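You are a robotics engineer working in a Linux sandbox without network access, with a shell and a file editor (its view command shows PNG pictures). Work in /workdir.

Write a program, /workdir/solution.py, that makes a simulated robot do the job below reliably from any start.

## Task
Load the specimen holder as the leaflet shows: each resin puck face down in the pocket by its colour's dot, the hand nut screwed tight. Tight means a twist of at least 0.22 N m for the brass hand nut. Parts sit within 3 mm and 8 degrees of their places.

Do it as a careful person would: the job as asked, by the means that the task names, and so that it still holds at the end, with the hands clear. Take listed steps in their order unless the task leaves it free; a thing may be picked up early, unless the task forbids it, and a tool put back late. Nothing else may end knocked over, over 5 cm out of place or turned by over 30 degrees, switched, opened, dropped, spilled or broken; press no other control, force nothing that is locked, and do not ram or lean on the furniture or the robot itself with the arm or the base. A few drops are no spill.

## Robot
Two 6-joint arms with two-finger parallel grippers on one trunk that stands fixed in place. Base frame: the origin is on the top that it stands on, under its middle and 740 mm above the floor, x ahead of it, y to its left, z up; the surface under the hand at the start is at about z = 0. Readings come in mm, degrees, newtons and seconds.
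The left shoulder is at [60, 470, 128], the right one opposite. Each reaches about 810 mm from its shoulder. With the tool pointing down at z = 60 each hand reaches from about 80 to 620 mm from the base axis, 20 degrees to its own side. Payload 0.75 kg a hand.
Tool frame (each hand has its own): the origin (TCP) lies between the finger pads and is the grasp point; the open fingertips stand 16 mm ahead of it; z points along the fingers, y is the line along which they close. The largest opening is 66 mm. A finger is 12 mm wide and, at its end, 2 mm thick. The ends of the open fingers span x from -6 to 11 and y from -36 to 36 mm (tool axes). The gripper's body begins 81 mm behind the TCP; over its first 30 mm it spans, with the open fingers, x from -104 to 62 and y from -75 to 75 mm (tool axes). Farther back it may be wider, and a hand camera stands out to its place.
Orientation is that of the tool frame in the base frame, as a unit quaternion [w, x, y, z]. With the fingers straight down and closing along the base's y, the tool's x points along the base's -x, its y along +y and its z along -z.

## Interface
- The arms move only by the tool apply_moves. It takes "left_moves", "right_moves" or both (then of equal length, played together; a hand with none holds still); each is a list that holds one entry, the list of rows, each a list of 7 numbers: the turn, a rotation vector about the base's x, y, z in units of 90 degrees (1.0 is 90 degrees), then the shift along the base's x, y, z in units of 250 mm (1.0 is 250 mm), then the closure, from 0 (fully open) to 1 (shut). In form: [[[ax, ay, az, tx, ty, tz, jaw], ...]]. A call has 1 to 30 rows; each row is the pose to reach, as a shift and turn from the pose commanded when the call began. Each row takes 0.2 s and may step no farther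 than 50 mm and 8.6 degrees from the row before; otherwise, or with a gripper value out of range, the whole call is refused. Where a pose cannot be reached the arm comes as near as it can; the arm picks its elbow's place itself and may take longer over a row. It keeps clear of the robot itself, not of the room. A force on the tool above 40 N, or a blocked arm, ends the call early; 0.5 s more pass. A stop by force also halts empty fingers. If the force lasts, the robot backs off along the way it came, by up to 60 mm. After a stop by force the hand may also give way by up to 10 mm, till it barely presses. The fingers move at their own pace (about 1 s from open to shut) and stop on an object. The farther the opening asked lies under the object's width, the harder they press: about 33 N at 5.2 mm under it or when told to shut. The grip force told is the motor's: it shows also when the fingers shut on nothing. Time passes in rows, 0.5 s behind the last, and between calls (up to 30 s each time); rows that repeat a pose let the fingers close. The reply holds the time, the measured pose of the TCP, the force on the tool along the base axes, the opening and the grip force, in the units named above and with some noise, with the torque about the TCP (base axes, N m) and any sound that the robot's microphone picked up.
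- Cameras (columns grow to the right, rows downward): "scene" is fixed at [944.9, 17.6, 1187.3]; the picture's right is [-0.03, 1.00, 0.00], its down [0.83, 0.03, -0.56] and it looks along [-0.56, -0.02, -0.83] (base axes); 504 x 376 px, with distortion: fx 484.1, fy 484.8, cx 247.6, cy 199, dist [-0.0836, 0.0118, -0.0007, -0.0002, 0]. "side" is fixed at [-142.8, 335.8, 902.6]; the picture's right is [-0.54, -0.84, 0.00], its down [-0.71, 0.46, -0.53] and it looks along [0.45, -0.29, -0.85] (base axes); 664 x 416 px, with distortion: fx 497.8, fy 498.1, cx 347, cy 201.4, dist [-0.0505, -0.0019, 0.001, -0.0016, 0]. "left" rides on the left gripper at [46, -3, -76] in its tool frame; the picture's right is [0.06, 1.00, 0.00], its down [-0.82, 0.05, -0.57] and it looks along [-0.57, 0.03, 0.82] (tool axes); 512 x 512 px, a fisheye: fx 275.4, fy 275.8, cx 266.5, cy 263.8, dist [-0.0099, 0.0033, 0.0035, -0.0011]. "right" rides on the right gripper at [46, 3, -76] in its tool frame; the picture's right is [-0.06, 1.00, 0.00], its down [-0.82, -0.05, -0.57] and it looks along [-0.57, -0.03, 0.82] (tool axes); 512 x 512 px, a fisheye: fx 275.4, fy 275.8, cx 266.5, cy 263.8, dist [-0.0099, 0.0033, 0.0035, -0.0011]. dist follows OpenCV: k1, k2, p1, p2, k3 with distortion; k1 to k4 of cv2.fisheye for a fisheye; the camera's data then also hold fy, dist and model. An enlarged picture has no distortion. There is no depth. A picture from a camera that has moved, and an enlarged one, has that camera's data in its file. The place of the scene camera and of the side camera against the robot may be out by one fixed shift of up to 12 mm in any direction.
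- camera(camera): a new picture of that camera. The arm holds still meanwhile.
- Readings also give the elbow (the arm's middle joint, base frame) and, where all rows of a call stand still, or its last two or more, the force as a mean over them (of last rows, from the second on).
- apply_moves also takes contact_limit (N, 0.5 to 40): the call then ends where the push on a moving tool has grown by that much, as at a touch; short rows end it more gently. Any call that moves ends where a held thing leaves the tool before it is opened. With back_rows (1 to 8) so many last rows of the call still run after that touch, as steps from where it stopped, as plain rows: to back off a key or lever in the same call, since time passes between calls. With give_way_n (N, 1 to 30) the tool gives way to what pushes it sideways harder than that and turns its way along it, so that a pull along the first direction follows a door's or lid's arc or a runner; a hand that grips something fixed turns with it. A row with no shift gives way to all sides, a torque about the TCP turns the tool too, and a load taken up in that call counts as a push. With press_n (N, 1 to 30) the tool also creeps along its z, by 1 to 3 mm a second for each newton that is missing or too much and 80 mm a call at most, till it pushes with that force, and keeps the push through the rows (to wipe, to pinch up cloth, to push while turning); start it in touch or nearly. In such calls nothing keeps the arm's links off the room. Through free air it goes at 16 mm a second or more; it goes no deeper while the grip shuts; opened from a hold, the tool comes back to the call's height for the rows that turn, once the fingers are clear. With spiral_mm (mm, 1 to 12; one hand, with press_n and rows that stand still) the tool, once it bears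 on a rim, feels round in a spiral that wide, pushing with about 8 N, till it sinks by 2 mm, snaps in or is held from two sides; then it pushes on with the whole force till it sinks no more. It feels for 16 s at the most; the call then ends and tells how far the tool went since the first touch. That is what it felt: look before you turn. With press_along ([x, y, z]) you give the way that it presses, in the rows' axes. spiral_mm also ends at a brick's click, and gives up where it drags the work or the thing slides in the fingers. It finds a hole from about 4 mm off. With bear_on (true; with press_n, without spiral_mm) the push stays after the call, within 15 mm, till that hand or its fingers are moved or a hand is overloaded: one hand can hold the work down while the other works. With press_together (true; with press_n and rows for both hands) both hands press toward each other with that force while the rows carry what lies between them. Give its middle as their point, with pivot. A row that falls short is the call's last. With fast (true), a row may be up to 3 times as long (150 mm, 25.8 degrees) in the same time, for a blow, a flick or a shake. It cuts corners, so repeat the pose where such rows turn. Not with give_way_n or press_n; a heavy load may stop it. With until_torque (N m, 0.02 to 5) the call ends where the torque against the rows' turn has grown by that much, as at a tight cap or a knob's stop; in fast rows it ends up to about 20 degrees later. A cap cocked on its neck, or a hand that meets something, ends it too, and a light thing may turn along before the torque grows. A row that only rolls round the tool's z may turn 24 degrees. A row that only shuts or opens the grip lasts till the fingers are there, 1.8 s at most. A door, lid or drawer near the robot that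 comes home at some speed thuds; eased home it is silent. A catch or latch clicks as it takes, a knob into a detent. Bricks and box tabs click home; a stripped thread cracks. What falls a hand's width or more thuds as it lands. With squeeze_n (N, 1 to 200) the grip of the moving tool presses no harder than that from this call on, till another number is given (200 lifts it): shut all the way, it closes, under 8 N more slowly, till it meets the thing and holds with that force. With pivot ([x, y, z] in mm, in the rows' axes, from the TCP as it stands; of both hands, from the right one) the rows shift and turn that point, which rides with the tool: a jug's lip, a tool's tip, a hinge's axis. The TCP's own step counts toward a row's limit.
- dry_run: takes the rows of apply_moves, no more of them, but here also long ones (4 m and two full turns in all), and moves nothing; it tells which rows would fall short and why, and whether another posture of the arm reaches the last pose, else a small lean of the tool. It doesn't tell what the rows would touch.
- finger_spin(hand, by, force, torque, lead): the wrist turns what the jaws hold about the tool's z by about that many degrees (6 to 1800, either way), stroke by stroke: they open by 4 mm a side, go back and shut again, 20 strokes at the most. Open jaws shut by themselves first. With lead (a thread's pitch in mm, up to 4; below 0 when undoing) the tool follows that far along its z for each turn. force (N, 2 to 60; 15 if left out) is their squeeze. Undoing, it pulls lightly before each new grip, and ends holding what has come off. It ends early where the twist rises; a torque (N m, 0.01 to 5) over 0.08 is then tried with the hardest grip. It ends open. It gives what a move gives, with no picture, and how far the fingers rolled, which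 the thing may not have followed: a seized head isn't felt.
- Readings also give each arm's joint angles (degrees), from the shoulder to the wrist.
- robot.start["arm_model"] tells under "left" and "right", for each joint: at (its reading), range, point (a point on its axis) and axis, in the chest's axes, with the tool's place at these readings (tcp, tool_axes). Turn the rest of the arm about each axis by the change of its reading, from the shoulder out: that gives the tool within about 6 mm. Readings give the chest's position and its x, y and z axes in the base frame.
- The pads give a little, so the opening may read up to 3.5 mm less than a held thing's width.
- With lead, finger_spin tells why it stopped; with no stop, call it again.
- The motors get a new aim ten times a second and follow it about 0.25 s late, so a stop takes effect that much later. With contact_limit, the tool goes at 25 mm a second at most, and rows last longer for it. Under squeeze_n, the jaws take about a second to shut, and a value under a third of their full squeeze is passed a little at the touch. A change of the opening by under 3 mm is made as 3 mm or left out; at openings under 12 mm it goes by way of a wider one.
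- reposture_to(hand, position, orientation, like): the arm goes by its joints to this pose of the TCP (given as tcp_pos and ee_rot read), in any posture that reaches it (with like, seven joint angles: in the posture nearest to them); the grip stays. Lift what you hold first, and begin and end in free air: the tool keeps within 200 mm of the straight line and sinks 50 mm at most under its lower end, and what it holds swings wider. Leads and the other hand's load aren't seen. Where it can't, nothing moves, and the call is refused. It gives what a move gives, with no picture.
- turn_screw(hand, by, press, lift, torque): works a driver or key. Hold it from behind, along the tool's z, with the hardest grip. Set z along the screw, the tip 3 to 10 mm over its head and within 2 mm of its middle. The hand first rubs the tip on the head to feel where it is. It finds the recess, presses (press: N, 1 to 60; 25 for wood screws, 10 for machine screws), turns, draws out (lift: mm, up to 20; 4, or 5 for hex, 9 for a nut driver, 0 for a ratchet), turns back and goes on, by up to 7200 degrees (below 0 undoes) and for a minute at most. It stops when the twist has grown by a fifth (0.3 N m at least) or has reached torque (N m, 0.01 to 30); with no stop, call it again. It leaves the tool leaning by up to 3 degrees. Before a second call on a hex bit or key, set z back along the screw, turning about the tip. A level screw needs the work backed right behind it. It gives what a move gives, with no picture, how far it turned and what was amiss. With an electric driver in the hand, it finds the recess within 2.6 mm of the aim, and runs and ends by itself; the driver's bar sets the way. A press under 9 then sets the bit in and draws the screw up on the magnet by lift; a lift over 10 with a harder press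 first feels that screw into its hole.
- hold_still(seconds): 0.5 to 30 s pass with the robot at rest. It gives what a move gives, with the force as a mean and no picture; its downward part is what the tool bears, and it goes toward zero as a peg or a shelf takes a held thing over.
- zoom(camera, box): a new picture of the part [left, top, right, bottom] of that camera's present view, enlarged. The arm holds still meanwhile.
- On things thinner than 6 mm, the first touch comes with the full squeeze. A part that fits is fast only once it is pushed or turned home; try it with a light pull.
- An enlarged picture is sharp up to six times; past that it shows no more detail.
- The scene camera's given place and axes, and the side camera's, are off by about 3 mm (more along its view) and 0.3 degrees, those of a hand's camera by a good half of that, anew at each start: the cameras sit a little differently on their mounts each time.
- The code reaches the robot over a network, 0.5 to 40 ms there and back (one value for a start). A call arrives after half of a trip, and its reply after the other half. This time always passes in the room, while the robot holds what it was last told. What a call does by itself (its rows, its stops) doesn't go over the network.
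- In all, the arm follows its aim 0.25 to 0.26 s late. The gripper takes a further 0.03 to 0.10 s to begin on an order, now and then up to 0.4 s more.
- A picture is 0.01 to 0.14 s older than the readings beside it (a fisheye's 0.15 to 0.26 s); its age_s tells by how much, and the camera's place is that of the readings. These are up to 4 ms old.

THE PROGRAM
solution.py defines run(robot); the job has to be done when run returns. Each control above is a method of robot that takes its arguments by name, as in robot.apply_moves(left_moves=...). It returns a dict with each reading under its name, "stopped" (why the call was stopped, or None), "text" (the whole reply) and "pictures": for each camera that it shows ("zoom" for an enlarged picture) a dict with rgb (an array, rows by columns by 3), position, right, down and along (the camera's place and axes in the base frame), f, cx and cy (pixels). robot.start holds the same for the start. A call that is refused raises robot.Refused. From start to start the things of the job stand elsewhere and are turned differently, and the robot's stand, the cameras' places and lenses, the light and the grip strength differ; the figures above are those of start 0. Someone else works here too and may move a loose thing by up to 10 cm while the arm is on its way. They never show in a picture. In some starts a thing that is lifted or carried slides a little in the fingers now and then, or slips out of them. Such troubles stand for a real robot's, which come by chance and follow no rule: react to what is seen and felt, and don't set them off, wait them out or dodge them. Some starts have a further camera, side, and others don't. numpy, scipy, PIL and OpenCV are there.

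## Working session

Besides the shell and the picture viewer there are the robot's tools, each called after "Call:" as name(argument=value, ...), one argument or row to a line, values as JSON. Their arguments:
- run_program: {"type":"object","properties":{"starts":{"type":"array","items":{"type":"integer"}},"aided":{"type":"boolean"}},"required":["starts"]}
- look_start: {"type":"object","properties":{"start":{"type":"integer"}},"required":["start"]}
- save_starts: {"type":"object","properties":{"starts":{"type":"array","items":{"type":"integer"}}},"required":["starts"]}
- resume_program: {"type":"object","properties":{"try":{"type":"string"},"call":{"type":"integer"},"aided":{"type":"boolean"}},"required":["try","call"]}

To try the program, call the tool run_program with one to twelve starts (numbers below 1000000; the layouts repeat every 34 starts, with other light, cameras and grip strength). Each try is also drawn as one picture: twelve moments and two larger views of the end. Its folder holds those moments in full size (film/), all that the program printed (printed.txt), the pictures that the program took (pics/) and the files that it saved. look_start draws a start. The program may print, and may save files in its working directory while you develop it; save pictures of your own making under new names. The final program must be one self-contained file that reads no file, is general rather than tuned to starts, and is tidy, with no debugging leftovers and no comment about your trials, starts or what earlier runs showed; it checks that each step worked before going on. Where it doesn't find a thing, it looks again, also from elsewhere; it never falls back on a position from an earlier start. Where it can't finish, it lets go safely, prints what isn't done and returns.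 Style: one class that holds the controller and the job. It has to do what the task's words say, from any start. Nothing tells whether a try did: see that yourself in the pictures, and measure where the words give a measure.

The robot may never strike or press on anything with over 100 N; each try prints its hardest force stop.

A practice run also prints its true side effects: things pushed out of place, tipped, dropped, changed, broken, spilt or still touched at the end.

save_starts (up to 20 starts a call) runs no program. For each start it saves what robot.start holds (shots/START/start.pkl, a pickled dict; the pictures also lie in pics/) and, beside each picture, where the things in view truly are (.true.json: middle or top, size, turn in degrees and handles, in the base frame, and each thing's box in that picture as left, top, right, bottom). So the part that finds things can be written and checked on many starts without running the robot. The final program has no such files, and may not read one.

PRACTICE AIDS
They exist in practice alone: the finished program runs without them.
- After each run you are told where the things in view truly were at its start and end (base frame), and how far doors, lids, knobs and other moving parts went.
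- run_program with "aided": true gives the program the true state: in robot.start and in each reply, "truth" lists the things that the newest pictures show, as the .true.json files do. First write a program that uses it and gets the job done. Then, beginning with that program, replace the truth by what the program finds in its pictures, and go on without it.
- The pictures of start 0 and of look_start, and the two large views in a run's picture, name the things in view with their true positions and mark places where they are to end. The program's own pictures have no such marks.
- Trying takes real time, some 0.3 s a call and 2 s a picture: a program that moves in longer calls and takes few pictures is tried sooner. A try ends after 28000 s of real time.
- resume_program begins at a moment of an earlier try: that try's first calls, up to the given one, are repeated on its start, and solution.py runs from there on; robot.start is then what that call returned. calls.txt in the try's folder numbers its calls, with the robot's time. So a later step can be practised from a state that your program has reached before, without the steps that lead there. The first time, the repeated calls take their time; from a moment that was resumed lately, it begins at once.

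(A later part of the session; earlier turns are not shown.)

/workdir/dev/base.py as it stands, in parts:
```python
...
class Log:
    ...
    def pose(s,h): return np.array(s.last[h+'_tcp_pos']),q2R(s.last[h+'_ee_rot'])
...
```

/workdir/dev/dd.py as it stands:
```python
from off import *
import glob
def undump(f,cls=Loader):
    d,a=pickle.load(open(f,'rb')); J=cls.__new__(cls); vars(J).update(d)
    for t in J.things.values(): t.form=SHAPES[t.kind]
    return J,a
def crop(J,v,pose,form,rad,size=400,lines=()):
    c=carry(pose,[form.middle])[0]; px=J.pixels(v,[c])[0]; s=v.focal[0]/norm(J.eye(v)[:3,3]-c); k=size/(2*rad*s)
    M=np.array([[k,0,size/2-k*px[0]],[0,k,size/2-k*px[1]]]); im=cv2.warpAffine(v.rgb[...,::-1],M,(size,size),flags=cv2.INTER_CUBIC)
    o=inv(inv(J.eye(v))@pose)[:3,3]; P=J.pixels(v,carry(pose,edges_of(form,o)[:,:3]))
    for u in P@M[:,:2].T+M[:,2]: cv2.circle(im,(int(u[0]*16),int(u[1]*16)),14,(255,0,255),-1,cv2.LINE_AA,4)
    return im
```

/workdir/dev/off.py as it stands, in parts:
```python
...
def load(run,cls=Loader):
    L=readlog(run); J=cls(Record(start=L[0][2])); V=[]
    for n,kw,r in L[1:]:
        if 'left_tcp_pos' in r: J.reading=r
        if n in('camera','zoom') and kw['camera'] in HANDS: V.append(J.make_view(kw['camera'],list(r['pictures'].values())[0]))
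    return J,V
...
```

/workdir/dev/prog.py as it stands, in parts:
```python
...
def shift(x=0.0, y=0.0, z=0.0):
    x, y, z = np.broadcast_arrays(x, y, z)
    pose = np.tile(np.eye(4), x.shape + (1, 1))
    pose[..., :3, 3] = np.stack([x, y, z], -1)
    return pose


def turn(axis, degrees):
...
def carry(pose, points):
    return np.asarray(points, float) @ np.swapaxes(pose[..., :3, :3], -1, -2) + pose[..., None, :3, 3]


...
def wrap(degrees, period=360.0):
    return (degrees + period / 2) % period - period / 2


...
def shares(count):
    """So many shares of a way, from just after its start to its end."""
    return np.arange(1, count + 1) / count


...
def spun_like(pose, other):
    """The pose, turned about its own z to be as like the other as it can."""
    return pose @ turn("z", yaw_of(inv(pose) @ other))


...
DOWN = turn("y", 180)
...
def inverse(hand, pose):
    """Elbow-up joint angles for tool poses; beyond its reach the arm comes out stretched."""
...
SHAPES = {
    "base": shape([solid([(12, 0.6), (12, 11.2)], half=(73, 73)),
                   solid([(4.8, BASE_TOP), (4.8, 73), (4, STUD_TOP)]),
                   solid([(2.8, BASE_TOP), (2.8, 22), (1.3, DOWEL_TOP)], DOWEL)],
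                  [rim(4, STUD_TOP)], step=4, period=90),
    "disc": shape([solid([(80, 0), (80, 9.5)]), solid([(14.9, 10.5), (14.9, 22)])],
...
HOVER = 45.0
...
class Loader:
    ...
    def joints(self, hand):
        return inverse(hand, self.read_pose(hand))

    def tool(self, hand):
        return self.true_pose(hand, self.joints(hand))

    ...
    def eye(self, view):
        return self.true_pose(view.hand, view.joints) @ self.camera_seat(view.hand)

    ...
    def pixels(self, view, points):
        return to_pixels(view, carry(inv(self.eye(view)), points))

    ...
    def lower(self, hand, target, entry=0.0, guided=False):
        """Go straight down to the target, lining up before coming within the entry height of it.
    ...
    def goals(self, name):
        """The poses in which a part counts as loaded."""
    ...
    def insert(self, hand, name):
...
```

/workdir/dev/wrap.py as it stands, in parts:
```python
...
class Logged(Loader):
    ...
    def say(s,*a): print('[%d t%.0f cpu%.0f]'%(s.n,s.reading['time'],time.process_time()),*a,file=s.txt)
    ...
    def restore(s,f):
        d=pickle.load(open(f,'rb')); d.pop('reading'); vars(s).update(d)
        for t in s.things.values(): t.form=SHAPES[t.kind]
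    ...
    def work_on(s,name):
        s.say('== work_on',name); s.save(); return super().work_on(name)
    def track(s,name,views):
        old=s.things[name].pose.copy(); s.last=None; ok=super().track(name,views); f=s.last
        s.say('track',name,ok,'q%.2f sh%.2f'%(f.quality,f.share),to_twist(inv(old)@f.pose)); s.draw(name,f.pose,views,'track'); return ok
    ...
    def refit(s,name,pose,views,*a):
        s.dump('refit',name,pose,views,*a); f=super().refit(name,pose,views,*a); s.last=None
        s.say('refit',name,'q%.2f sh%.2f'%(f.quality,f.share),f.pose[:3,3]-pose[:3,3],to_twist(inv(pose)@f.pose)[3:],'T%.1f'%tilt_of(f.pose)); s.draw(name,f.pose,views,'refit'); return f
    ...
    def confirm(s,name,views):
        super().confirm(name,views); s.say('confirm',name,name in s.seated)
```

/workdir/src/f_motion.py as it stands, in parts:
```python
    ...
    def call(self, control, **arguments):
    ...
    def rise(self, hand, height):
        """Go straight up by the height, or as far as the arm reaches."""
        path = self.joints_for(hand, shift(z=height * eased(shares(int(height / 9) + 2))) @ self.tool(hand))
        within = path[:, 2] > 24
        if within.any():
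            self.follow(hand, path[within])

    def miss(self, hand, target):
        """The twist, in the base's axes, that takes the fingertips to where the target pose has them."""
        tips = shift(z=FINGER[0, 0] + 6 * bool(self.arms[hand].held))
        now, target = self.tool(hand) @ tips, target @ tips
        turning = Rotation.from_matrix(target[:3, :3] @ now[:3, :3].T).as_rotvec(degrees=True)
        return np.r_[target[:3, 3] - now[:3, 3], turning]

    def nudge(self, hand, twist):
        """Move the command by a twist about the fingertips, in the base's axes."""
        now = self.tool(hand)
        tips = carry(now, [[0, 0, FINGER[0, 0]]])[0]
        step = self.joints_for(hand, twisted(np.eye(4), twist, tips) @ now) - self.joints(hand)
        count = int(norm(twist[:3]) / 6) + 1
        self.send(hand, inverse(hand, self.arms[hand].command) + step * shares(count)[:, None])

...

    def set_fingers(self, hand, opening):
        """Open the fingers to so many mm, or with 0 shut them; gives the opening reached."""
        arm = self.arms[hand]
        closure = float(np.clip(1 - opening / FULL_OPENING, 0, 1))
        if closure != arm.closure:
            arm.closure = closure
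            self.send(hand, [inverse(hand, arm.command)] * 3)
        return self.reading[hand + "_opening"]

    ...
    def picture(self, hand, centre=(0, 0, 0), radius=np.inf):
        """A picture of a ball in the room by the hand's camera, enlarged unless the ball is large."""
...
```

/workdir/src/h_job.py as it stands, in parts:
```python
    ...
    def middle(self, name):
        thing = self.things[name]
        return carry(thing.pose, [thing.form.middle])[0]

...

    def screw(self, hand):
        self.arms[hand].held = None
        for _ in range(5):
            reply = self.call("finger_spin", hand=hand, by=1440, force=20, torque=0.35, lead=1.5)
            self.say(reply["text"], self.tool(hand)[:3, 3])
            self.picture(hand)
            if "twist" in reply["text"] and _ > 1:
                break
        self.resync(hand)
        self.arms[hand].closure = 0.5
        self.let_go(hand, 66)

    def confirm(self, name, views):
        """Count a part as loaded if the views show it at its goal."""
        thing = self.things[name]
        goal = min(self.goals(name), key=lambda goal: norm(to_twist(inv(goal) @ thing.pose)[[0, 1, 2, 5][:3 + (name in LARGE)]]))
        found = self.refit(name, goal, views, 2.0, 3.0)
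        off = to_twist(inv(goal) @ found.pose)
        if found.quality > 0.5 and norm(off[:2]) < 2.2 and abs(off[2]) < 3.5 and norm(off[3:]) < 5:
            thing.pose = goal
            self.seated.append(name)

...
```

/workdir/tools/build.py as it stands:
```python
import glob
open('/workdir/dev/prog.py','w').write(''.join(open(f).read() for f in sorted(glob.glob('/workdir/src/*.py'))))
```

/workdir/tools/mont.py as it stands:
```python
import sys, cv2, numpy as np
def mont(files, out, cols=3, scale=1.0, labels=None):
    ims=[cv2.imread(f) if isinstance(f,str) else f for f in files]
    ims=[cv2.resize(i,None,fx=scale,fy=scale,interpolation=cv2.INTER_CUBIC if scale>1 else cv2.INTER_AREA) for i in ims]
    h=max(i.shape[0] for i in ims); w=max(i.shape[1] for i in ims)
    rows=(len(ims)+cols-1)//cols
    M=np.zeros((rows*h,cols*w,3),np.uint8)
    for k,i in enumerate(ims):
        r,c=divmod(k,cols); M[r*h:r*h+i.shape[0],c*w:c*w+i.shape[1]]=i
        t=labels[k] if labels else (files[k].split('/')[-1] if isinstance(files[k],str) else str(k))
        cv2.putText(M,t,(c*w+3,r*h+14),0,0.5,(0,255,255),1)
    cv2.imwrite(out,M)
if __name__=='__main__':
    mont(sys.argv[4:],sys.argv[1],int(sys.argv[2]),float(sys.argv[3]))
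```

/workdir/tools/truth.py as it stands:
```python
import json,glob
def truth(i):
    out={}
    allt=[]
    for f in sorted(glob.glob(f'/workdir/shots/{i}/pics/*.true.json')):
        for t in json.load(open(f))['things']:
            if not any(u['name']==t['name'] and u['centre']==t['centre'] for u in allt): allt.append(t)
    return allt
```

```bash
cd /workdir; cat > /tmp/a.py <<'E'
import pickle,sys
def calls(run):
    f=open(f'/workdir/runs/{run}/log.stream','rb'); out=[]
    while True:
        try: out.append(pickle.load(f))
        except EOFError: return out
for run in ('015_start3','015_start8'):
    C=calls(run); print(run)
    for i,(c,kw,r) in enumerate(C):
        if c=='finger_spin' or (i+1<len(C) and C[i+1][0]=='finger_spin' and c!='camera'):
            print(i,c,r['time'],r['right_tcp_pos'],r['right_joint angles'],r['right_force'],r['right_wrist_torque'],r['right_opening'],r['right_gripper_force'],r.get('fingers rolled'),r.get('strokes'),r['stopped'],[k for k in r if not k.startswith(('left','right','chest'))])
E
python3 /tmp/a.py; ls runs/015_start3/pics | tail -12; grep -n "nut" -i shots/3/pics/000_scene.true.json | head -3; python3 -c "
import sys; sys.path.insert(0,'tools')
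from truth import truth
for t in truth(3):
    if 'nut' in t['name'] or 'lev' in t['name'].lower(): print(t)
"
```

```text
015_start3
731 apply_moves 953.5 [287.0, -25.6, 82.1] [63.7, 32.9, 0.0, 69.9, -1.8, 79.1, 0.6] [0.1, 1.2, -0.5] [0.19, 0.04, 0.02] 35.0 33.1 None None None ['stopped', 'text', 'time', 'pictures']
732 finger_spin 1022.4 [287.1, -28.0, 79.4] [63.2, 33.3, 0.0, 69.7, -0.9, 79.9, 149.4] [2.7, 6.0, 0.2] [-0.13, 0.04, -0.02] 66.0 0.1 593.0 5 None ['stopped', 'text', 'time', 'fingers rolled', 'strokes', 'pictures']
734 finger_spin 1098.1 [284.4, -22.2, 62.7] [63.7, 34.6, 0.0, 70.6, -0.9, 77.1, 147.8] [-1.7, -5.2, -2.2] [0.12, -0.04, 0.01] 66.0 0.0 339.0 4 None ['stopped', 'text', 'time', 'fingers rolled', 'strokes', 'pictures']
736 finger_spin 1161.9 [286.9, -26.8, 60.4] [63.2, 33.8, 0.0, 72.5, -0.9, 75.5, 145.3] [2.7, 4.9, 0.7] [-0.11, 0.1, -0.02] 47.8 0.0 518.0 7 None ['stopped', 'text', 'time', 'fingers rolled', 'strokes', 'pictures']
738 finger_spin 1215.9 [286.6, -27.2, 62.0] [63.3, 33.9, 0.0, 72.0, -0.9, 76.4, 153.2] [1.2, 0.5, -0.9] [0.06, 0.08, 0.03] 32.0 17.8 164.0 6 the arm has no room for the strokes ['stopped', 'text', 'time', 'fingers rolled', 'strokes', 'pictures']
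740 finger_spin 1292.4 [283.9, -30.8, 57.8] [62.9, 33.6, 0.0, 73.3, 0.3, 75.8, 150.9] [1.2, 5.7, 1.7] [-0.07, 0.07, 0.02] 65.9 0.1 540.0 4 None ['stopped', 'text', 'time', 'fingers rolled', 'strokes', 'pictures']
015_start8
589 apply_moves 771.8 [351.5, -7.8, 87.7] [56.8, 46.5, 0.0, 44.3, 2.6, 92.7, 4.9] [-6.4, -9.2, -3.0] [0.13, -0.16, -0.01] 34.6 28.5 None None None ['stopped', 'text', 'time', 'pictures']
590 finger_spin 806.7 [350.8, -7.4, 68.4] [56.9, 47.3, 0.0, 46.6, 2.6, 90.1, 125.4] [6.1, 6.3, 5.5] [0.0, -0.04, 0.14] 31.2 16.9 155.0 5 the arm has no room for the strokes ['stopped', 'text', 'time', 'fingers rolled', 'strokes', 'pictures']
592 finger_spin 867.1 [349.3, -8.5, 67.2] [57.1, 48.0, 0.0, 45.5, 2.3, 91.6, 144.6] [4.9, 6.9, -0.3] [-0.1, 0.14, -0.02] 65.9 0.2 306.0 4 None ['stopped', 'text', 'time', 'fingers rolled', 'strokes', 'pictures']
594 finger_spin 929.1 [351.7, -7.1, 81.9] [57.0, 47.5, 0.0, 43.6, 2.2, 93.0, 153.2] [-4.2, -6.9, -2.1] [0.17, -0.07, 0.02] 65.9 0.0 162.0 6 None ['stopped', 'text', 'time', 'fingers rolled', 'strokes', 'pictures']
596 finger_spin 990.9 [351.6, -8.3, 73.3] [56.8, 48.1, 0.0, 44.3, 2.7, 92.4, 175.3] [5.4, 10.0, 0.2] [-0.16, 0.13, -0.01] 54.1 0.1 220.0 6 None ['stopped', 'text', 'time', 'fingers rolled', 'strokes', 'pictures']
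598 finger_spin 1033.3 [350.4, -5.5, 63.0] [56.8, 48.4, 0.0, 45.6, 3.2, 90.4, 143.1] [4.6, 7.3, 3.8] [-0.09, 0.1, 0.08] 31.4 17.3 124.0 5 the arm has no room for the strokes ['stopped', 'text', 'time', 'fingers rolled', 'strokes', 'pictures']
784_right.json
784_right.png
787_right.json
787_right.png
790_right.json
790_right.png
792_right.json
792_right.png
795_right.json
795_right.png
799_zoom.json
799_zoom.png
1:{"time_s": 0.0, "things": [{"name": "levelling plate", "centre": [286.0, -26.0, 38.0], "size": [170.0, 170.0, 75.0], "yaw": -86.0, "tilt": 0, "foot_top_z": [0.0, 75.0], "box": [201, 213, 278, 275]}, {"name": "silver pocket disc", "centre": [385.0, 182.0, 30.0], "size": [160.0, 160.0, 23.0], "yaw": -90.0, "tilt": 0, "foot_top_z": [18.0, 41.0], "box": [295, 229, 358, 282]}, {"name": "brass drive pin", "centre": [441.0, 294.0, 29.0], "size": [12.0, 12.0, 40.0], "yaw": -90.0, "tilt": 0, "foot_top_z": [9.0, 49.0], "box": [372, 257, 379, 268]}, {"name": "brass drive pin", "centre": [386.0, 293.0, 29.0], "size": [12.0, 12.0, 40.0], "yaw": -90.0, "tilt": 0, "foot_top_z": [9.0, 49.0], "box": [364, 241, 371, 251]}, {"name": "brass drive pin", "centre": [331.0, 293.0, 29.0], "size": [12.0, 12.0, 40.0], "yaw": -90.0, "tilt": 0, "foot_top_z": [9.0, 49.0], "box": [357, 225, 363, 235]}, {"name": "red resin puck", "centre": [242.0, -262.0, 30.0], "size": [30.0, 30.0, 24.0], "yaw": -87.0, "tilt": 0, "foot_top_z": [18.0, 42.0], "box": [141, 231, 153, 245]}, {"name": "yellow resin puck", "centre": [269.0, 122.0, 30.0], "size": [30.0, 30.0, 24.0], "yaw": 52.0, "tilt": 0, "foot_top_z": [18.0, 42.0], "box": [285, 216, 297, 230]}, {"name": "green resin puck", "centre": [159.0, 300.0, 12.0], "size": [30.0, 30.0, 24.0], "yaw": -134.0, "tilt": 0, "foot_top_z": [0.0, 24.0], "box": [334, 184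, 345, 197]}, {"name": "blue resin puck", "centre": [238.0, -195.0, 30.0], "size": [30.0, 30.0, 24.0], "yaw": -87.0, "tilt": 0, "foot_top_z": [18.0, 42.0], "box": [167, 226, 179, 240]}, {"name": "black resin puck", "centre": [247.0, 190.0, 30.0], "size": [30.0, 30.0, 24.0], "yaw": 94.0, "tilt": 0, "foot_top_z": [18.0, 42.0], "box": [308, 207, 319, 221]}, {"name": "white resin puck", "centre": [246.0, -330.0, 30.0], "size": [30.0, 30.0, 24.0], "yaw": -87.0, "tilt": 0, "foot_top_z": [18.0, 42.0], "box": [114, 236, 127, 250]}, {"name": "blue pressure plate", "centre": [370.0, -227.0, 28.0], "size": [152.0, 152.0, 20.0], "yaw": -87.0, "tilt": 0, "foot_top_z": [18.0, 38.0], "box": [134, 252, 196, 304]}, {"name": "brass hand nut", "centre": [358.0, -346.0, 26.0], "size": [36.0, 36.0, 16.0], "yaw": -22.0, "tilt": 0, "foot_top_z": [18.0, 34.0], "box": [107, 272, 124, 287]}, {"name": "grey specimen holder board", "centre": [346.0, 206.0, 9.0], "size": [220.0, 250.0, 18.0], "yaw": -90.0, "tilt": 0, "foot_top_z": [0.0, 18.0], "box": [277, 203, 387, 294]}, {"name": "beige specimen holder board", "centre": [333.0, -257.0, 9.0], "size": [220.0, 250.0, 18.0], "yaw": -87.0, "tilt": 0, "foot_top_z": [0.0, 18.0], "box": [105, 224, 205, 325]}, {"name": "specimen holder leaflet", "centre": [591.0, -15.0, 133.0], "size": [420.0, 193.0, 265.0], "yaw": -91.0, "tilt": 0, "foot_top_z": [0.0, 265.0], "box": [162, 282, 393, 402]}]}
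{'name': 'levelling plate', 'centre': [286.0, -26.0, 38.0], 'size': [170.0, 170.0, 75.0], 'yaw': -86.0, 'tilt': 0, 'foot_top_z': [0.0, 75.0], 'box': [24, 61, 182, 216]}
{'name': 'brass hand nut', 'centre': [358.0, -346.0, 26.0], 'size': [36.0, 36.0, 16.0], 'yaw': -22.0, 'tilt': 0, 'foot_top_z': [18.0, 34.0], 'box': [-25, 206, -8, 229]}
```

```bash
cd /workdir; python3 - <<'E'
import re
p='src/h_job.py'; s=open(p).read()
a=s.index('    def screw(self, hand):'); b=s.index('    def confirm(self')
s=s[:a]+'''    def screw(self, hand):
        pass

'''+s[b:]
open(p,'w').write(s)
p='src/f_motion.py'; s=open(p).read()
s=s.replace('''    def set_fingers(self''','''    def roll(self, hand, angle, pace, **limits):
        """Turn only the last joint, to the angle at so many degrees a row; tells what stopped it."""
        arm = self.arms[hand]
        by = angle - inverse(hand, arm.command)[5]
        rows = np.outer(by * shares(int(abs(by) / pace) + 1), np.r_[arm.command[:3, 2] / 90, 0, 0, 0, 0])
        rows[:, 6] = arm.closure
        stopped = self.call("apply_moves", **{hand + "_moves": [rows.tolist()]}, **limits)["stopped"]
        arm.command = arm.command @ turn("z", by + (self.joints(hand)[5] - angle) * bool(stopped))
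        return stopped

    def set_fingers(self''')
open(p,'w').write(s)
p='dev/wrap.py'; s=open(p).read()
s+='''
def resumed(robot,files,cls=Logged,limit=2400):
    for f in files:
        d=pickle.load(open(f,'rb'))
        if abs(d['reading']['time']-robot.start['time'])<3 and norm(np.subtract(d['reading']['right_tcp_pos'],robot.start['right_tcp_pos']))<5:
            first=pickle.load(open(f.split('/st/')[0]+'/log.stream','rb'))[2]
            J=cls(Record(start=first),limit); J.robot=robot; J.restore(f)
            if 'left_tcp_pos' in robot.start: J.reading=robot.start
            J.say('resumed',f); return J
    raise RuntimeError('no state')
'''
s=s.replace("d=pickle.load(open(f,'rb')); d.pop('reading'); vars(s).update(d)","d=pickle.load(open(f,'rb')); vars(s).update(d)")
open(p,'w').write(s)
E
python3 tools/build.py
cat > solution.py <<'E'
import sys; sys.path[:0]=['/workdir/dev']
from wrap import *
class T(Logged):
    def tell(s,hand,*a):
        r=s.reading; s.say(*a,'J6 %.1f'%s.joints(hand)[5],'tcp',s.tool(hand)[:3,3],'F',r[hand+'_force'],'M',r[hand+'_wrist_torque'],r[hand+'_opening'],r[hand+'_gripper_force'])
    def screw(s,hand):
        arm=s.arms[hand]; seat=s.goals('nut')[0]; grip=shift(z=10)@DOWN@shift(z=-8); turned=0
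        s.nudge(hand,np.array([0,0,-3,0,0,0.]))
        arm.held=None
        for k in range(13):
            b=s.joints(hand)[5]
            st=s.roll(hand,135,9.5,until_torque=0.25); turned+=s.joints(hand)[5]-b
            s.tell(hand,'stroke',k,'turned %.0f'%turned,st)
            if st and turned>1500: break
            s.set_fingers(hand,50); s.roll(hand,-135,23); s.tell(hand,'  back')
            s.things['nut'].pose=shift(z=max(0,9-turned/240))@seat
            if k%3==0:
                v=[s.picture(hand,s.middle('nut')-[0,0,15],90)]; s.track('plate',v); s.refit('nut',s.things['nut'].pose,v,2,3); seat=s.goals('nut')[0]
            target=spun_like(s.things['nut'].pose@grip,s.tool(hand))
            for _ in range(3):
                m=s.miss(hand,target); s.say('   miss',m)
                if norm(m[:2])<1.2 and abs(m[2])<2.5: break
                s.nudge(hand,np.r_[0.7*m[:3],0.3*m[3:]])
            s.set_fingers(hand,0); s.tell(hand,'  shut')
        for k in range(10):
            st=s.roll(hand,inverse(hand,arm.command)[5]+1.5,1); s.tell(hand,'push',inverse(hand,arm.command)[5],st)
            if abs(s.reading[hand+'_wrist_torque'][2])>0.6: break
        s.set_fingers(hand,50); s.tell(hand,'open')
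        for k in range(3): s.roll(hand,inverse(hand,arm.command)[5]+1.5,1); s.tell(hand,'free')
        s.rise(hand,HOVER)
def run(robot):
    J=resumed(robot,['/workdir/runs/015_start3/st/0687.pkl','/workdir/runs/015_start8/st/0556.pkl'],T,1200)
    try:
        J.work_on('nut')
    except Exception: J.say(traceback.format_exc())
E
ls runs/015_start3/st/0687.pkl runs/015_start8/st/0556.pkl
```

```text
runs/015_start3/st/0687.pkl
runs/015_start8/st/0556.pkl
```

Call:
resume_program(
  try="015_start8",
  call=556,
)

```text
start 8: the program ran to its end; ended at 895 s after 93 calls; force stops 0; side effects: none; picture: runs/016_start8/film.png
truly, at the start (base frame, mm): levelling plate middle [352.0, -6.0, 38.0], turned -162.0 degrees; silver pocket disc middle [373.0, 201.0, 30.0], turned -90.0 degrees; brass drive pin middle [430.0, 312.0, 29.0], turned -90.0 degrees; brass drive pin middle [385.0, 343.0, 20.0], turned -122.0 degrees; brass drive pin middle [320.0, 312.0, 29.0], turned -90.0 degrees; red resin puck middle [239.0, -259.0, 30.0], turned -88.0 degrees; yellow resin puck middle [243.0, 157.0, 30.0], turned -90.0 degrees; green resin puck middle [161.0, 254.0, 12.0], turned 172.0 degrees; blue resin puck middle [248.0, -167.0, 30.0], turned -154.0 degrees; black resin puck middle [243.0, 225.0, 30.0], turned -90.0 degrees; white resin puck middle [264.0, -339.0, 30.0], turned 15.0 degrees; blue pressure plate middle [367.0, -226.0, 28.0], turned -88.0 degrees; brass hand nut middle [366.0, -362.0, 26.0], turned 117.0 degrees; specimen holder leaflet middle [597.0, 12.0, 133.0], turned -92.0 degrees; beige specimen holder board middle [331.0, -255.0, 9.0], turned -88.0 degrees; grey specimen holder board middle [335.0, 225.0, 9.0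], turned -90.0 degrees
truly, at the end (base frame, mm): levelling plate middle [352.0, -6.0, 38.0], turned -163.0 degrees; silver pocket disc middle [352.0, -6.0, 24.0], turned -163.0 degrees; brass drive pin middle [309.0, -53.0, 33.0], turned -125.0 degrees; brass drive pin middle [333.0, 55.0, 33.0], turned -150.0 degrees; brass drive pin middle [415.0, -20.0, 33.0], turned -133.0 degrees; red resin puck middle [302.0, -21.0, 24.0], turned -86.0 degrees; yellow resin puck middle [340.0, -56.0, 24.0], turned -103.0 degrees; green resin puck middle [390.0, -42.0, 24.0], turned -97.0 degrees; blue resin puck middle [402.0, 9.0, 24.0], turned -167.0 degrees; black resin puck middle [364.0, 44.0, 24.0], turned -103.0 degrees; white resin puck middle [314.0, 29.0, 24.0], turned 36.0 degrees; blue pressure plate middle [352.0, -6.0, 46.0], turned -43.0 degrees; brass hand nut middle [352.0, -6.0, 64.0], turned 104.0 degrees; specimen holder leaflet middle [597.0, 12.0, 133.0], turned -92.0 degrees; grey specimen holder board middle [335.0, 225.0, 9.0], turned -90.0 degrees; beige specimen holder board middle [331.0, -255.0, 9.0], turned -88.0 degrees
```

```bash
cd /workdir; cat runs/016_start8/dbg.txt | cut -c1-220; cat runs/016_start8/printed.txt
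```

```text
[556 t732 cpu1] resumed /workdir/runs/015_start8/st/0556.pkl
[556 t732 cpu1] == work_on nut
[560 t741 cpu2] examine nut m0.74 q0.74 [-0.1  0.4  0.8] T0 
[560 t741 cpu2] plan right final cost 1.3 (0.5 0.8) lean 0(+0) 0(+0) open 54.0 54.0
[562 t746 cpu2] refit nut q0.56 sh1.00 [-0.3 -0.1  1.5] [ 0.  0. -0.] T0.4
[575 t757 cpu2] lower () {'entry': 15} n12 end 0.3 [ 0.2 -0.3 -0.3  0.2  0.  -0.2]
[576 t758 cpu2] shut 35.3 29.0
[579 t764 cpu3] track plate True q0.86 sh0.54 [-0.1  0.4 -0.1 -0.  -0.   0.6]
[579 t764 cpu3] refit nut q0.86 sh0.59 [-0.1  0.1 -0.7] [ 0.7 -2.9 -0. ] T2.5
[590 t773 cpu3] lower (19,) {'guided': True} n12 end 13.4 [  0.    0.4 -12.6   0.1   0.1   0.1]
[592 t777 cpu3] stroke 0 turned 134 None J6 134.7 tcp [352.1  -5.7  84. ] F [-5.1, -6.3, -0.1] M [0.07, 0.08, 0.06] 35.3 28.9
[594 t782 cpu3]   back J6 -134.6 tcp [353.4  -6.2  83.1] F [-3.2, -4.8, -0.9] M [0.06, -0.03, 0.04] 50.4 0.0
[595 t782 cpu3] track plate True q0.81 sh0.54 [-0.3  0.  -0.3  0.  -0.   3.2]
[595 t782 cpu3] refit nut q0.82 sh1.00 [ 0.8 -0.1  0.8] [-0.5 -1.8  0. ] T1.8
[595 t782 cpu3]    miss [-0.8  1.4 -0.   2.5 -2.3 -0. ]
[596 t783 cpu3]    miss [-1.7  2.   9.4  2.6 -1.9 -0.2]
[597 t784 cpu3]    miss [ 0.5  0.4  2.1  1.9 -1.4 -0.2]
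[598 t786 cpu3] shut 35.1 28.7
[598 t786 cpu3]   shut J6 -134.5 tcp [352.   -5.8  80.8] F [7.9, 11.9, 0.2] M [-0.39, 0.1, -0.03] 35.1 28.7
[599 t792 cpu3] stroke 1 turned 403 None J6 134.7 tcp [351.8  -4.9  81.3] F [0.8, 1.9, -2.7] M [0.06, 0.02, 0.05] 34.6 27.1
[601 t796 cpu3]   back J6 -134.3 tcp [351.8  -4.8  82.7] F [6.6, 8.9, -0.2] M [-0.11, 0.13, 0.03] 49.6 0.1
[601 t796 cpu3]    miss [ 0.8 -0.3 -1.1  1.4 -1.3 -0. ]
[602 t798 cpu3] shut 34.4 28.8
[602 t798 cpu3]   shut J6 -134.9 tcp [352.1  -5.9  82.8] F [6.0, 8.6, 2.1] M [-0.27, 0.11, 0.0] 34.4 28.8
[603 t804 cpu3] stroke 2 turned 672 None J6 134.6 tcp [352.1  -5.3  83.1] F [1.8, 3.7, 0.9] M [-0.12, 0.05, 0.06] 34.4 28.9
[605 t808 cpu3]   back J6 -134.4 tcp [352.1  -5.   84.6] F [0.9, 0.9, -0.9] M [0.04, 0.02, 0.02] 50.4 0.1
[605 t808 cpu3]    miss [ 0.5 -0.1 -4.1  1.4 -1.2 -0. ]
[606 t809 cpu3]    miss [ 0.4  0.4  1.9  1.4 -1.1 -0.5]
[607 t810 cpu3] shut 34.2 29.0
[607 t810 cpu3]   shut J6 -135.0 tcp [352.6  -5.8  78.5] F [3.8, 6.5, 0.3] M [-0.29, 0.05, -0.01] 34.2 29.0
[608 t817 cpu3] stroke 3 turned 942 None J6 134.6 tcp [351.7  -5.2  78.2] F [3.7, 4.7, -1.1] M [-0.08, 0.29, 0.04] 34.4 29.0
[610 t821 cpu3]   back J6 -134.3 tcp [352.   -5.6  78.1] F [4.3, 7.6, -0.4] M [-0.15, 0.1, -0.01] 50.4 0.1
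[611 t821 cpu3] track plate True q0.75 sh0.54 [-0.2  0.1 -0.  -0.  -0.  -0.7]
[611 t821 cpu3] refit nut q0.80 sh1.00 [ 0.4 -0.1  1. ] [-0.3 -2.2 -0. ] T2.2
[611 t821 cpu3]    miss [ 0.6  0.5  1.2  1.3 -0.9 -0. ]
[612 t822 cpu3] shut 34.4 28.9
[612 t822 cpu3]   shut J6 -134.6 tcp [352.6  -5.6  79.4] F [-3.3, -5.6, -2.0] M [0.3, -0.13, -0.06] 34.4 28.9
[613 t829 cpu3] stroke 4 turned 1211 None J6 134.4 tcp [351.7  -5.3  78.6] F [6.2, 8.8, 0.5] M [-0.16, 0.21, 0.07] 34.4 29.0
[615 t833 cpu3]   back J6 -134.3 tcp [352.2  -5.3  80.5] F [0.4, 0.4, -1.7] M [0.16, -0.05, -0.02] 50.4 0.1
[615 t833 cpu3]    miss [ 0.4  0.2 -2.2  1.1 -0.8 -0. ]
[616 t834 cpu3] shut 34.4 28.9
[616 t834 cpu3]   shut J6 -134.8 tcp [352.3  -5.4  80.6] F [3.5, 3.3, 0.1] M [0.01, 0.03, 0.01] 34.4 28.9
[617 t841 cpu3] stroke 5 turned 1480 None J6 134.7 tcp [351.6  -5.1  80.2] F [5.2, 7.0, 0.5] M [-0.11, 0.16, 0.03] 34.4 28.4
[619 t845 cpu3]   back J6 -134.2 tcp [352.1  -5.5  79.8] F [3.5, 5.4, 0.2] M [0.0, -0.01, -0.01] 50.4 0.0
[619 t845 cpu3]    miss [ 0.6  0.4 -2.7  1.1 -0.9 -0. ]
[620 t846 cpu3]    miss [ 0.7  0.4  0.7  1.  -0.8 -0.7]
[621 t847 cpu3] shut 34.4 28.5
[621 t847 cpu3]   shut J6 -134.9 tcp [352.1  -5.7  76.6] F [3.7, 5.9, 0.1] M [-0.14, 0.06, -0.04] 34.4 28.5
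[622 t854 cpu3] stroke 6 turned 1750 None J6 134.4 tcp [351.6  -5.5  76.2] F [-1.9, -2.7, -4.5] M [0.07, 0.02, 0.06] 34.4 29.3
[624 t858 cpu3]   back J6 -134.7 tcp [351.9  -4.7  79.5] F [2.2, 4.6, -0.3] M [0.0, 0.0, -0.03] 50.4 0.1
[625 t858 cpu3] track plate True q0.77 sh0.52 [-0.   0.2  0.1  0.   0.  -1.8]
[625 t858 cpu3] refit nut q0.81 sh1.00 [-0.1 -0.2  0.8] [-0.7 -2.4 -0. ] T2.5
[625 t858 cpu4]    miss [ 0.8 -0.5 -3.5  0.7 -0.8 -0. ]
[626 t859 cpu4]    miss [-0.2 -0.1  1.8  0.8 -0.5 -0.1]
[627 t860 cpu4] shut 34.4 29.1
[627 t860 cpu4]   shut J6 -134.8 tcp [353.1  -5.8  73.5] F [8.1, 11.4, -0.7] M [-0.4, 0.13, -0.02] 34.4 29.1
[628 t867 cpu4] stroke 7 turned 2019 None J6 134.5 tcp [351.6  -4.8  72.9] F [-1.5, 0.7, -3.9] M [-0.06, 0.12, 0.08] 34.4 28.4
[630 t871 cpu4]   back J6 -134.6 tcp [352.2  -5.5  74.7] F [0.5, 0.3, -2.3] M [0.16, -0.08, 0.01] 50.4 0.0
[630 t871 cpu4]    miss [ 0.5  0.1  0.3  0.6 -0.5 -0. ]
[631 t872 cpu4] shut 34.4 28.9
[631 t872 cpu4]   shut J6 -134.7 tcp [352.5  -5.7  74.2] F [0.3, 0.3, -3.5] M [0.16, -0.07, -0.01] 34.4 28.9
[632 t877 cpu4] STOPPED apply_moves stopped in row 21 (right hand): the torque grew by the amount asked; the commanded pose is now the measured one
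[632 t877 cpu4] stroke 8 turned 2207 stopped in row 21 (right hand): the torque grew by the amount asked; the commanded pose is now the measured one J6 53.2 tcp [351.1  -6.2  73.9] F [0.1, 0.5, 0.3] M [0.0, 0.08, -0.26] 
[633 t878 cpu4] push 54.74380591885154 None J6 53.1 tcp [351.1  -6.2  73.9] F [0.3, -0.1, 1.9] M [0.15, 0.04, -0.06] 34.4 29.1
[634 t879 cpu4] push 56.243805918851535 None J6 53.1 tcp [351.1  -6.2  73.9] F [1.4, 2.1, 2.0] M [-0.03, 0.17, 0.11] 34.4 29.0
[635 t880 cpu4] push 57.743805918851535 None J6 53.5 tcp [351.1  -6.2  73.9] F [2.5, 2.6, 3.0] M [-0.24, 0.27, 0.33] 34.4 29.0
[636 t881 cpu4] push 59.24380591885155 None J6 54.9 tcp [351.1  -6.2  73.9] F [3.3, 4.3, 2.6] M [-0.12, 0.23, 0.33] 34.4 28.9
[637 t882 cpu4] push 60.74380591885154 None J6 56.4 tcp [351.   -6.2  73.8] F [2.3, 3.6, 2.8] M [-0.1, 0.22, 0.37] 34.4 29.1
[638 t883 cpu4] push 62.243805918851535 None J6 57.5 tcp [351.1  -6.2  73.8] F [0.6, -1.1, 0.8] M [-0.25, -0.02, 0.4] 34.4 29.5
[639 t884 cpu4] push 63.743805918851535 None J6 59.0 tcp [351.   -6.1  73.9] F [-4.3, -8.1, -0.5] M [0.41, -0.05, 0.4] 34.4 29.2
[640 t885 cpu4] push 65.24380591885154 None J6 60.4 tcp [351.   -6.1  73.9] F [3.1, 2.8, 1.4] M [-0.2, 0.2, 0.43] 34.4 29.3
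[641 t886 cpu4] push 66.74380591885154 None J6 61.5 tcp [350.9  -6.1  73.8] F [5.2, 7.4, 4.5] M [-0.17, 0.21, 0.47] 34.4 29.2
[642 t886 cpu4] push 68.24380591885155 None J6 63.1 tcp [350.7  -6.1  73.9] F [-4.2, -9.0, 0.1] M [0.26, -0.16, 0.51] 34.4 29.5
[643 t888 cpu4] open J6 66.4 tcp [350.9  -5.7  73.7] F [3.5, 4.7, 1.6] M [-0.14, 0.12, -0.01] 50.4 0.0
[644 t889 cpu4] free J6 67.6 tcp [350.8  -5.9  72.3] F [0.0, -0.2, -1.1] M [-0.02, 0.06, 0.01] 50.4 0.0
[645 t890 cpu4] free J6 69.0 tcp [350.   -5.7  72.2] F [-2.0, -4.2, -1.9] M [0.16, -0.11, -0.03] 50.4 0.1
[646 t890 cpu4] free J6 70.4 tcp [350.   -5.8  72.2] F [3.7, 5.4, 1.4] M [-0.02, 0.08, 0.02] 50.4 0.0
[649 t895 cpu4] track plate True q0.87 sh0.62 [-0.1 -0.5 -0.1  0.  -0.  -1.2]
[649 t895 cpu4] refit nut q0.77 sh0.96 [-0.8 -0.1  1.2] [ 1.3  2.1 -0. ] T2.4
[649 t895 cpu4] confirm nut True
```

```bash
cd /workdir; cat dev/off.py; ls runs/016_start8/st runs/016_start8/ov; cat > dev/t12.py <<'E'
from dd import *
ims=[]
for f in ['016_start8/st/0560_exam.pkl','016_start8/st/0611_refit.pkl','016_start8/st/0649_refit.pkl','016_start8/st/0579_refit.pkl']+sorted(glob.glob('/workdir/runs/015_start3/st/06[89]*_exam.pkl'))[-1:]:
    J,a=undump(f if f[0]=='/' else '/workdir/runs/'+f)
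    views=a[-1] if 'exam' in f else a[2]
    for v in views:
        pose=J.things['nut'].pose
        c=carry(pose,[SHAPES['nut'].middle])[0]; px=J.pixels(v,[c])[0]; s=v.focal[0]/norm(J.eye(v)[:3,3]-c); size=480; k=size/(2*26*s)
        M=np.array([[k,0,size/2-k*px[0]],[0,k,size/2-k*px[1]]]); ims.append(cv2.warpAffine(v.rgb[...,::-1],M,(size,size),flags=cv2.INTER_CUBIC))
ims=ims[:6]
cv2.imwrite('/workdir/v/a.png',np.vstack([np.hstack(ims[:3]),np.hstack(ims[3:6])]))
E
cd dev; python3 t12.py
```

```text
import os; os.environ['OMP_NUM_THREADS']='1'; os.environ['OPENBLAS_NUM_THREADS']='1'
import sys,pickle,time; sys.path[:0]=['/workdir/dev','/workdir/tools']
import build
from prog import *
from mont import mont
from truth import truth
cv2.setNumThreads(1)
np.set_printoptions(precision=2,suppress=True,linewidth=170)
def readlog(run):
    if os.path.exists(f'/workdir/runs/{run}/log.pkl'): return pickle.load(open(f'/workdir/runs/{run}/log.pkl','rb'))
    f=open(f'/workdir/runs/{run}/log.stream','rb'); L=[]
    while True:
        try: L.append(pickle.load(f))
        except Exception: return L
def load(run,cls=Loader):
    L=readlog(run); J=cls(Record(start=L[0][2])); V=[]
    for n,kw,r in L[1:]:
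        if 'left_tcp_pos' in r: J.reading=r
        if n in('camera','zoom') and kw['camera'] in HANDS: V.append(J.make_view(kw['camera'],list(r['pictures'].values())[0]))
    return J,V
def overlay(J,v,scale=1,names=None,extra=()):
    im=cv2.resize(v.rgb[...,::-1],None,fx=scale,fy=scale,interpolation=cv2.INTER_CUBIC)
    for c in cv2.findContours(v.clear,cv2.RETR_LIST,cv2.CHAIN_APPROX_SIMPLE)[0]: cv2.polylines(im,[(c*scale).astype(int)],True,(0,120,0))
    for n,f,p in [(n,t.form,t.pose) for n,t in J.things.items() if names is None or n in names]+list(extra):
        m=J.measure(n,f,p,v,1)
        if m:
            for u in (m.pixels+.5)*scale-.5: im[int(round(u[1])),int(round(u[0]))]=(255,0,255)
    return im
def cached(run,cls=Loader):
    things,arms,reading,V=pickle.load(open(f'/workdir/v/{run}.pkl','rb'))
    J=cls.__new__(cls); J.things,J.arms,J.reading=things,arms,reading
    for t in J.things.values(): t.form=SHAPES[t.kind]
    return J,V
RUNS=[f'010_start{i}' for i in (1,4,5,6,9,10,11,19,22,29,31)]
def true_small(J,run):
    T=truth(int(run.split('start')[1])%34); D={t['name']:t for t in T}
    off=np.mean([J.things[n].pose[:2,3]-D[k]['centre'][:2] for n,k in (('base','levelling plate'),('disc','silver pocket disc'),('plate','blue pressure plate'))],0)
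    out=[]
    for t in T:
        k=t['name'].split()[0] if 'puck' in t['name'] else 'pin' if 'pin' in t['name'] else 'nut' if 'nut' in t['name'] else None
        if k: out.append((k,np.array(t['centre'],float)+[*off,0],t.get('tilt',0)))
    return out
runs/016_start8/ov:
0558_nut_exam.jpg
0560_nut_exam.jpg
0562_nut_refit.jpg
0579_nut_refit.jpg
0579_plate_track.jpg
0595_nut_refit.jpg
0595_plate_track.jpg
0611_nut_refit.jpg
0611_plate_track.jpg
0625_nut_refit.jpg
0625_plate_track.jpg
0649_nut_refit.jpg
0649_plate_track.jpg

runs/016_start8/st:
0556.pkl
0560_exam.pkl
0562_refit.pkl
0579_refit.pkl
0595_refit.pkl
0611_refit.pkl
0625_refit.pkl
0649_refit.pkl
```

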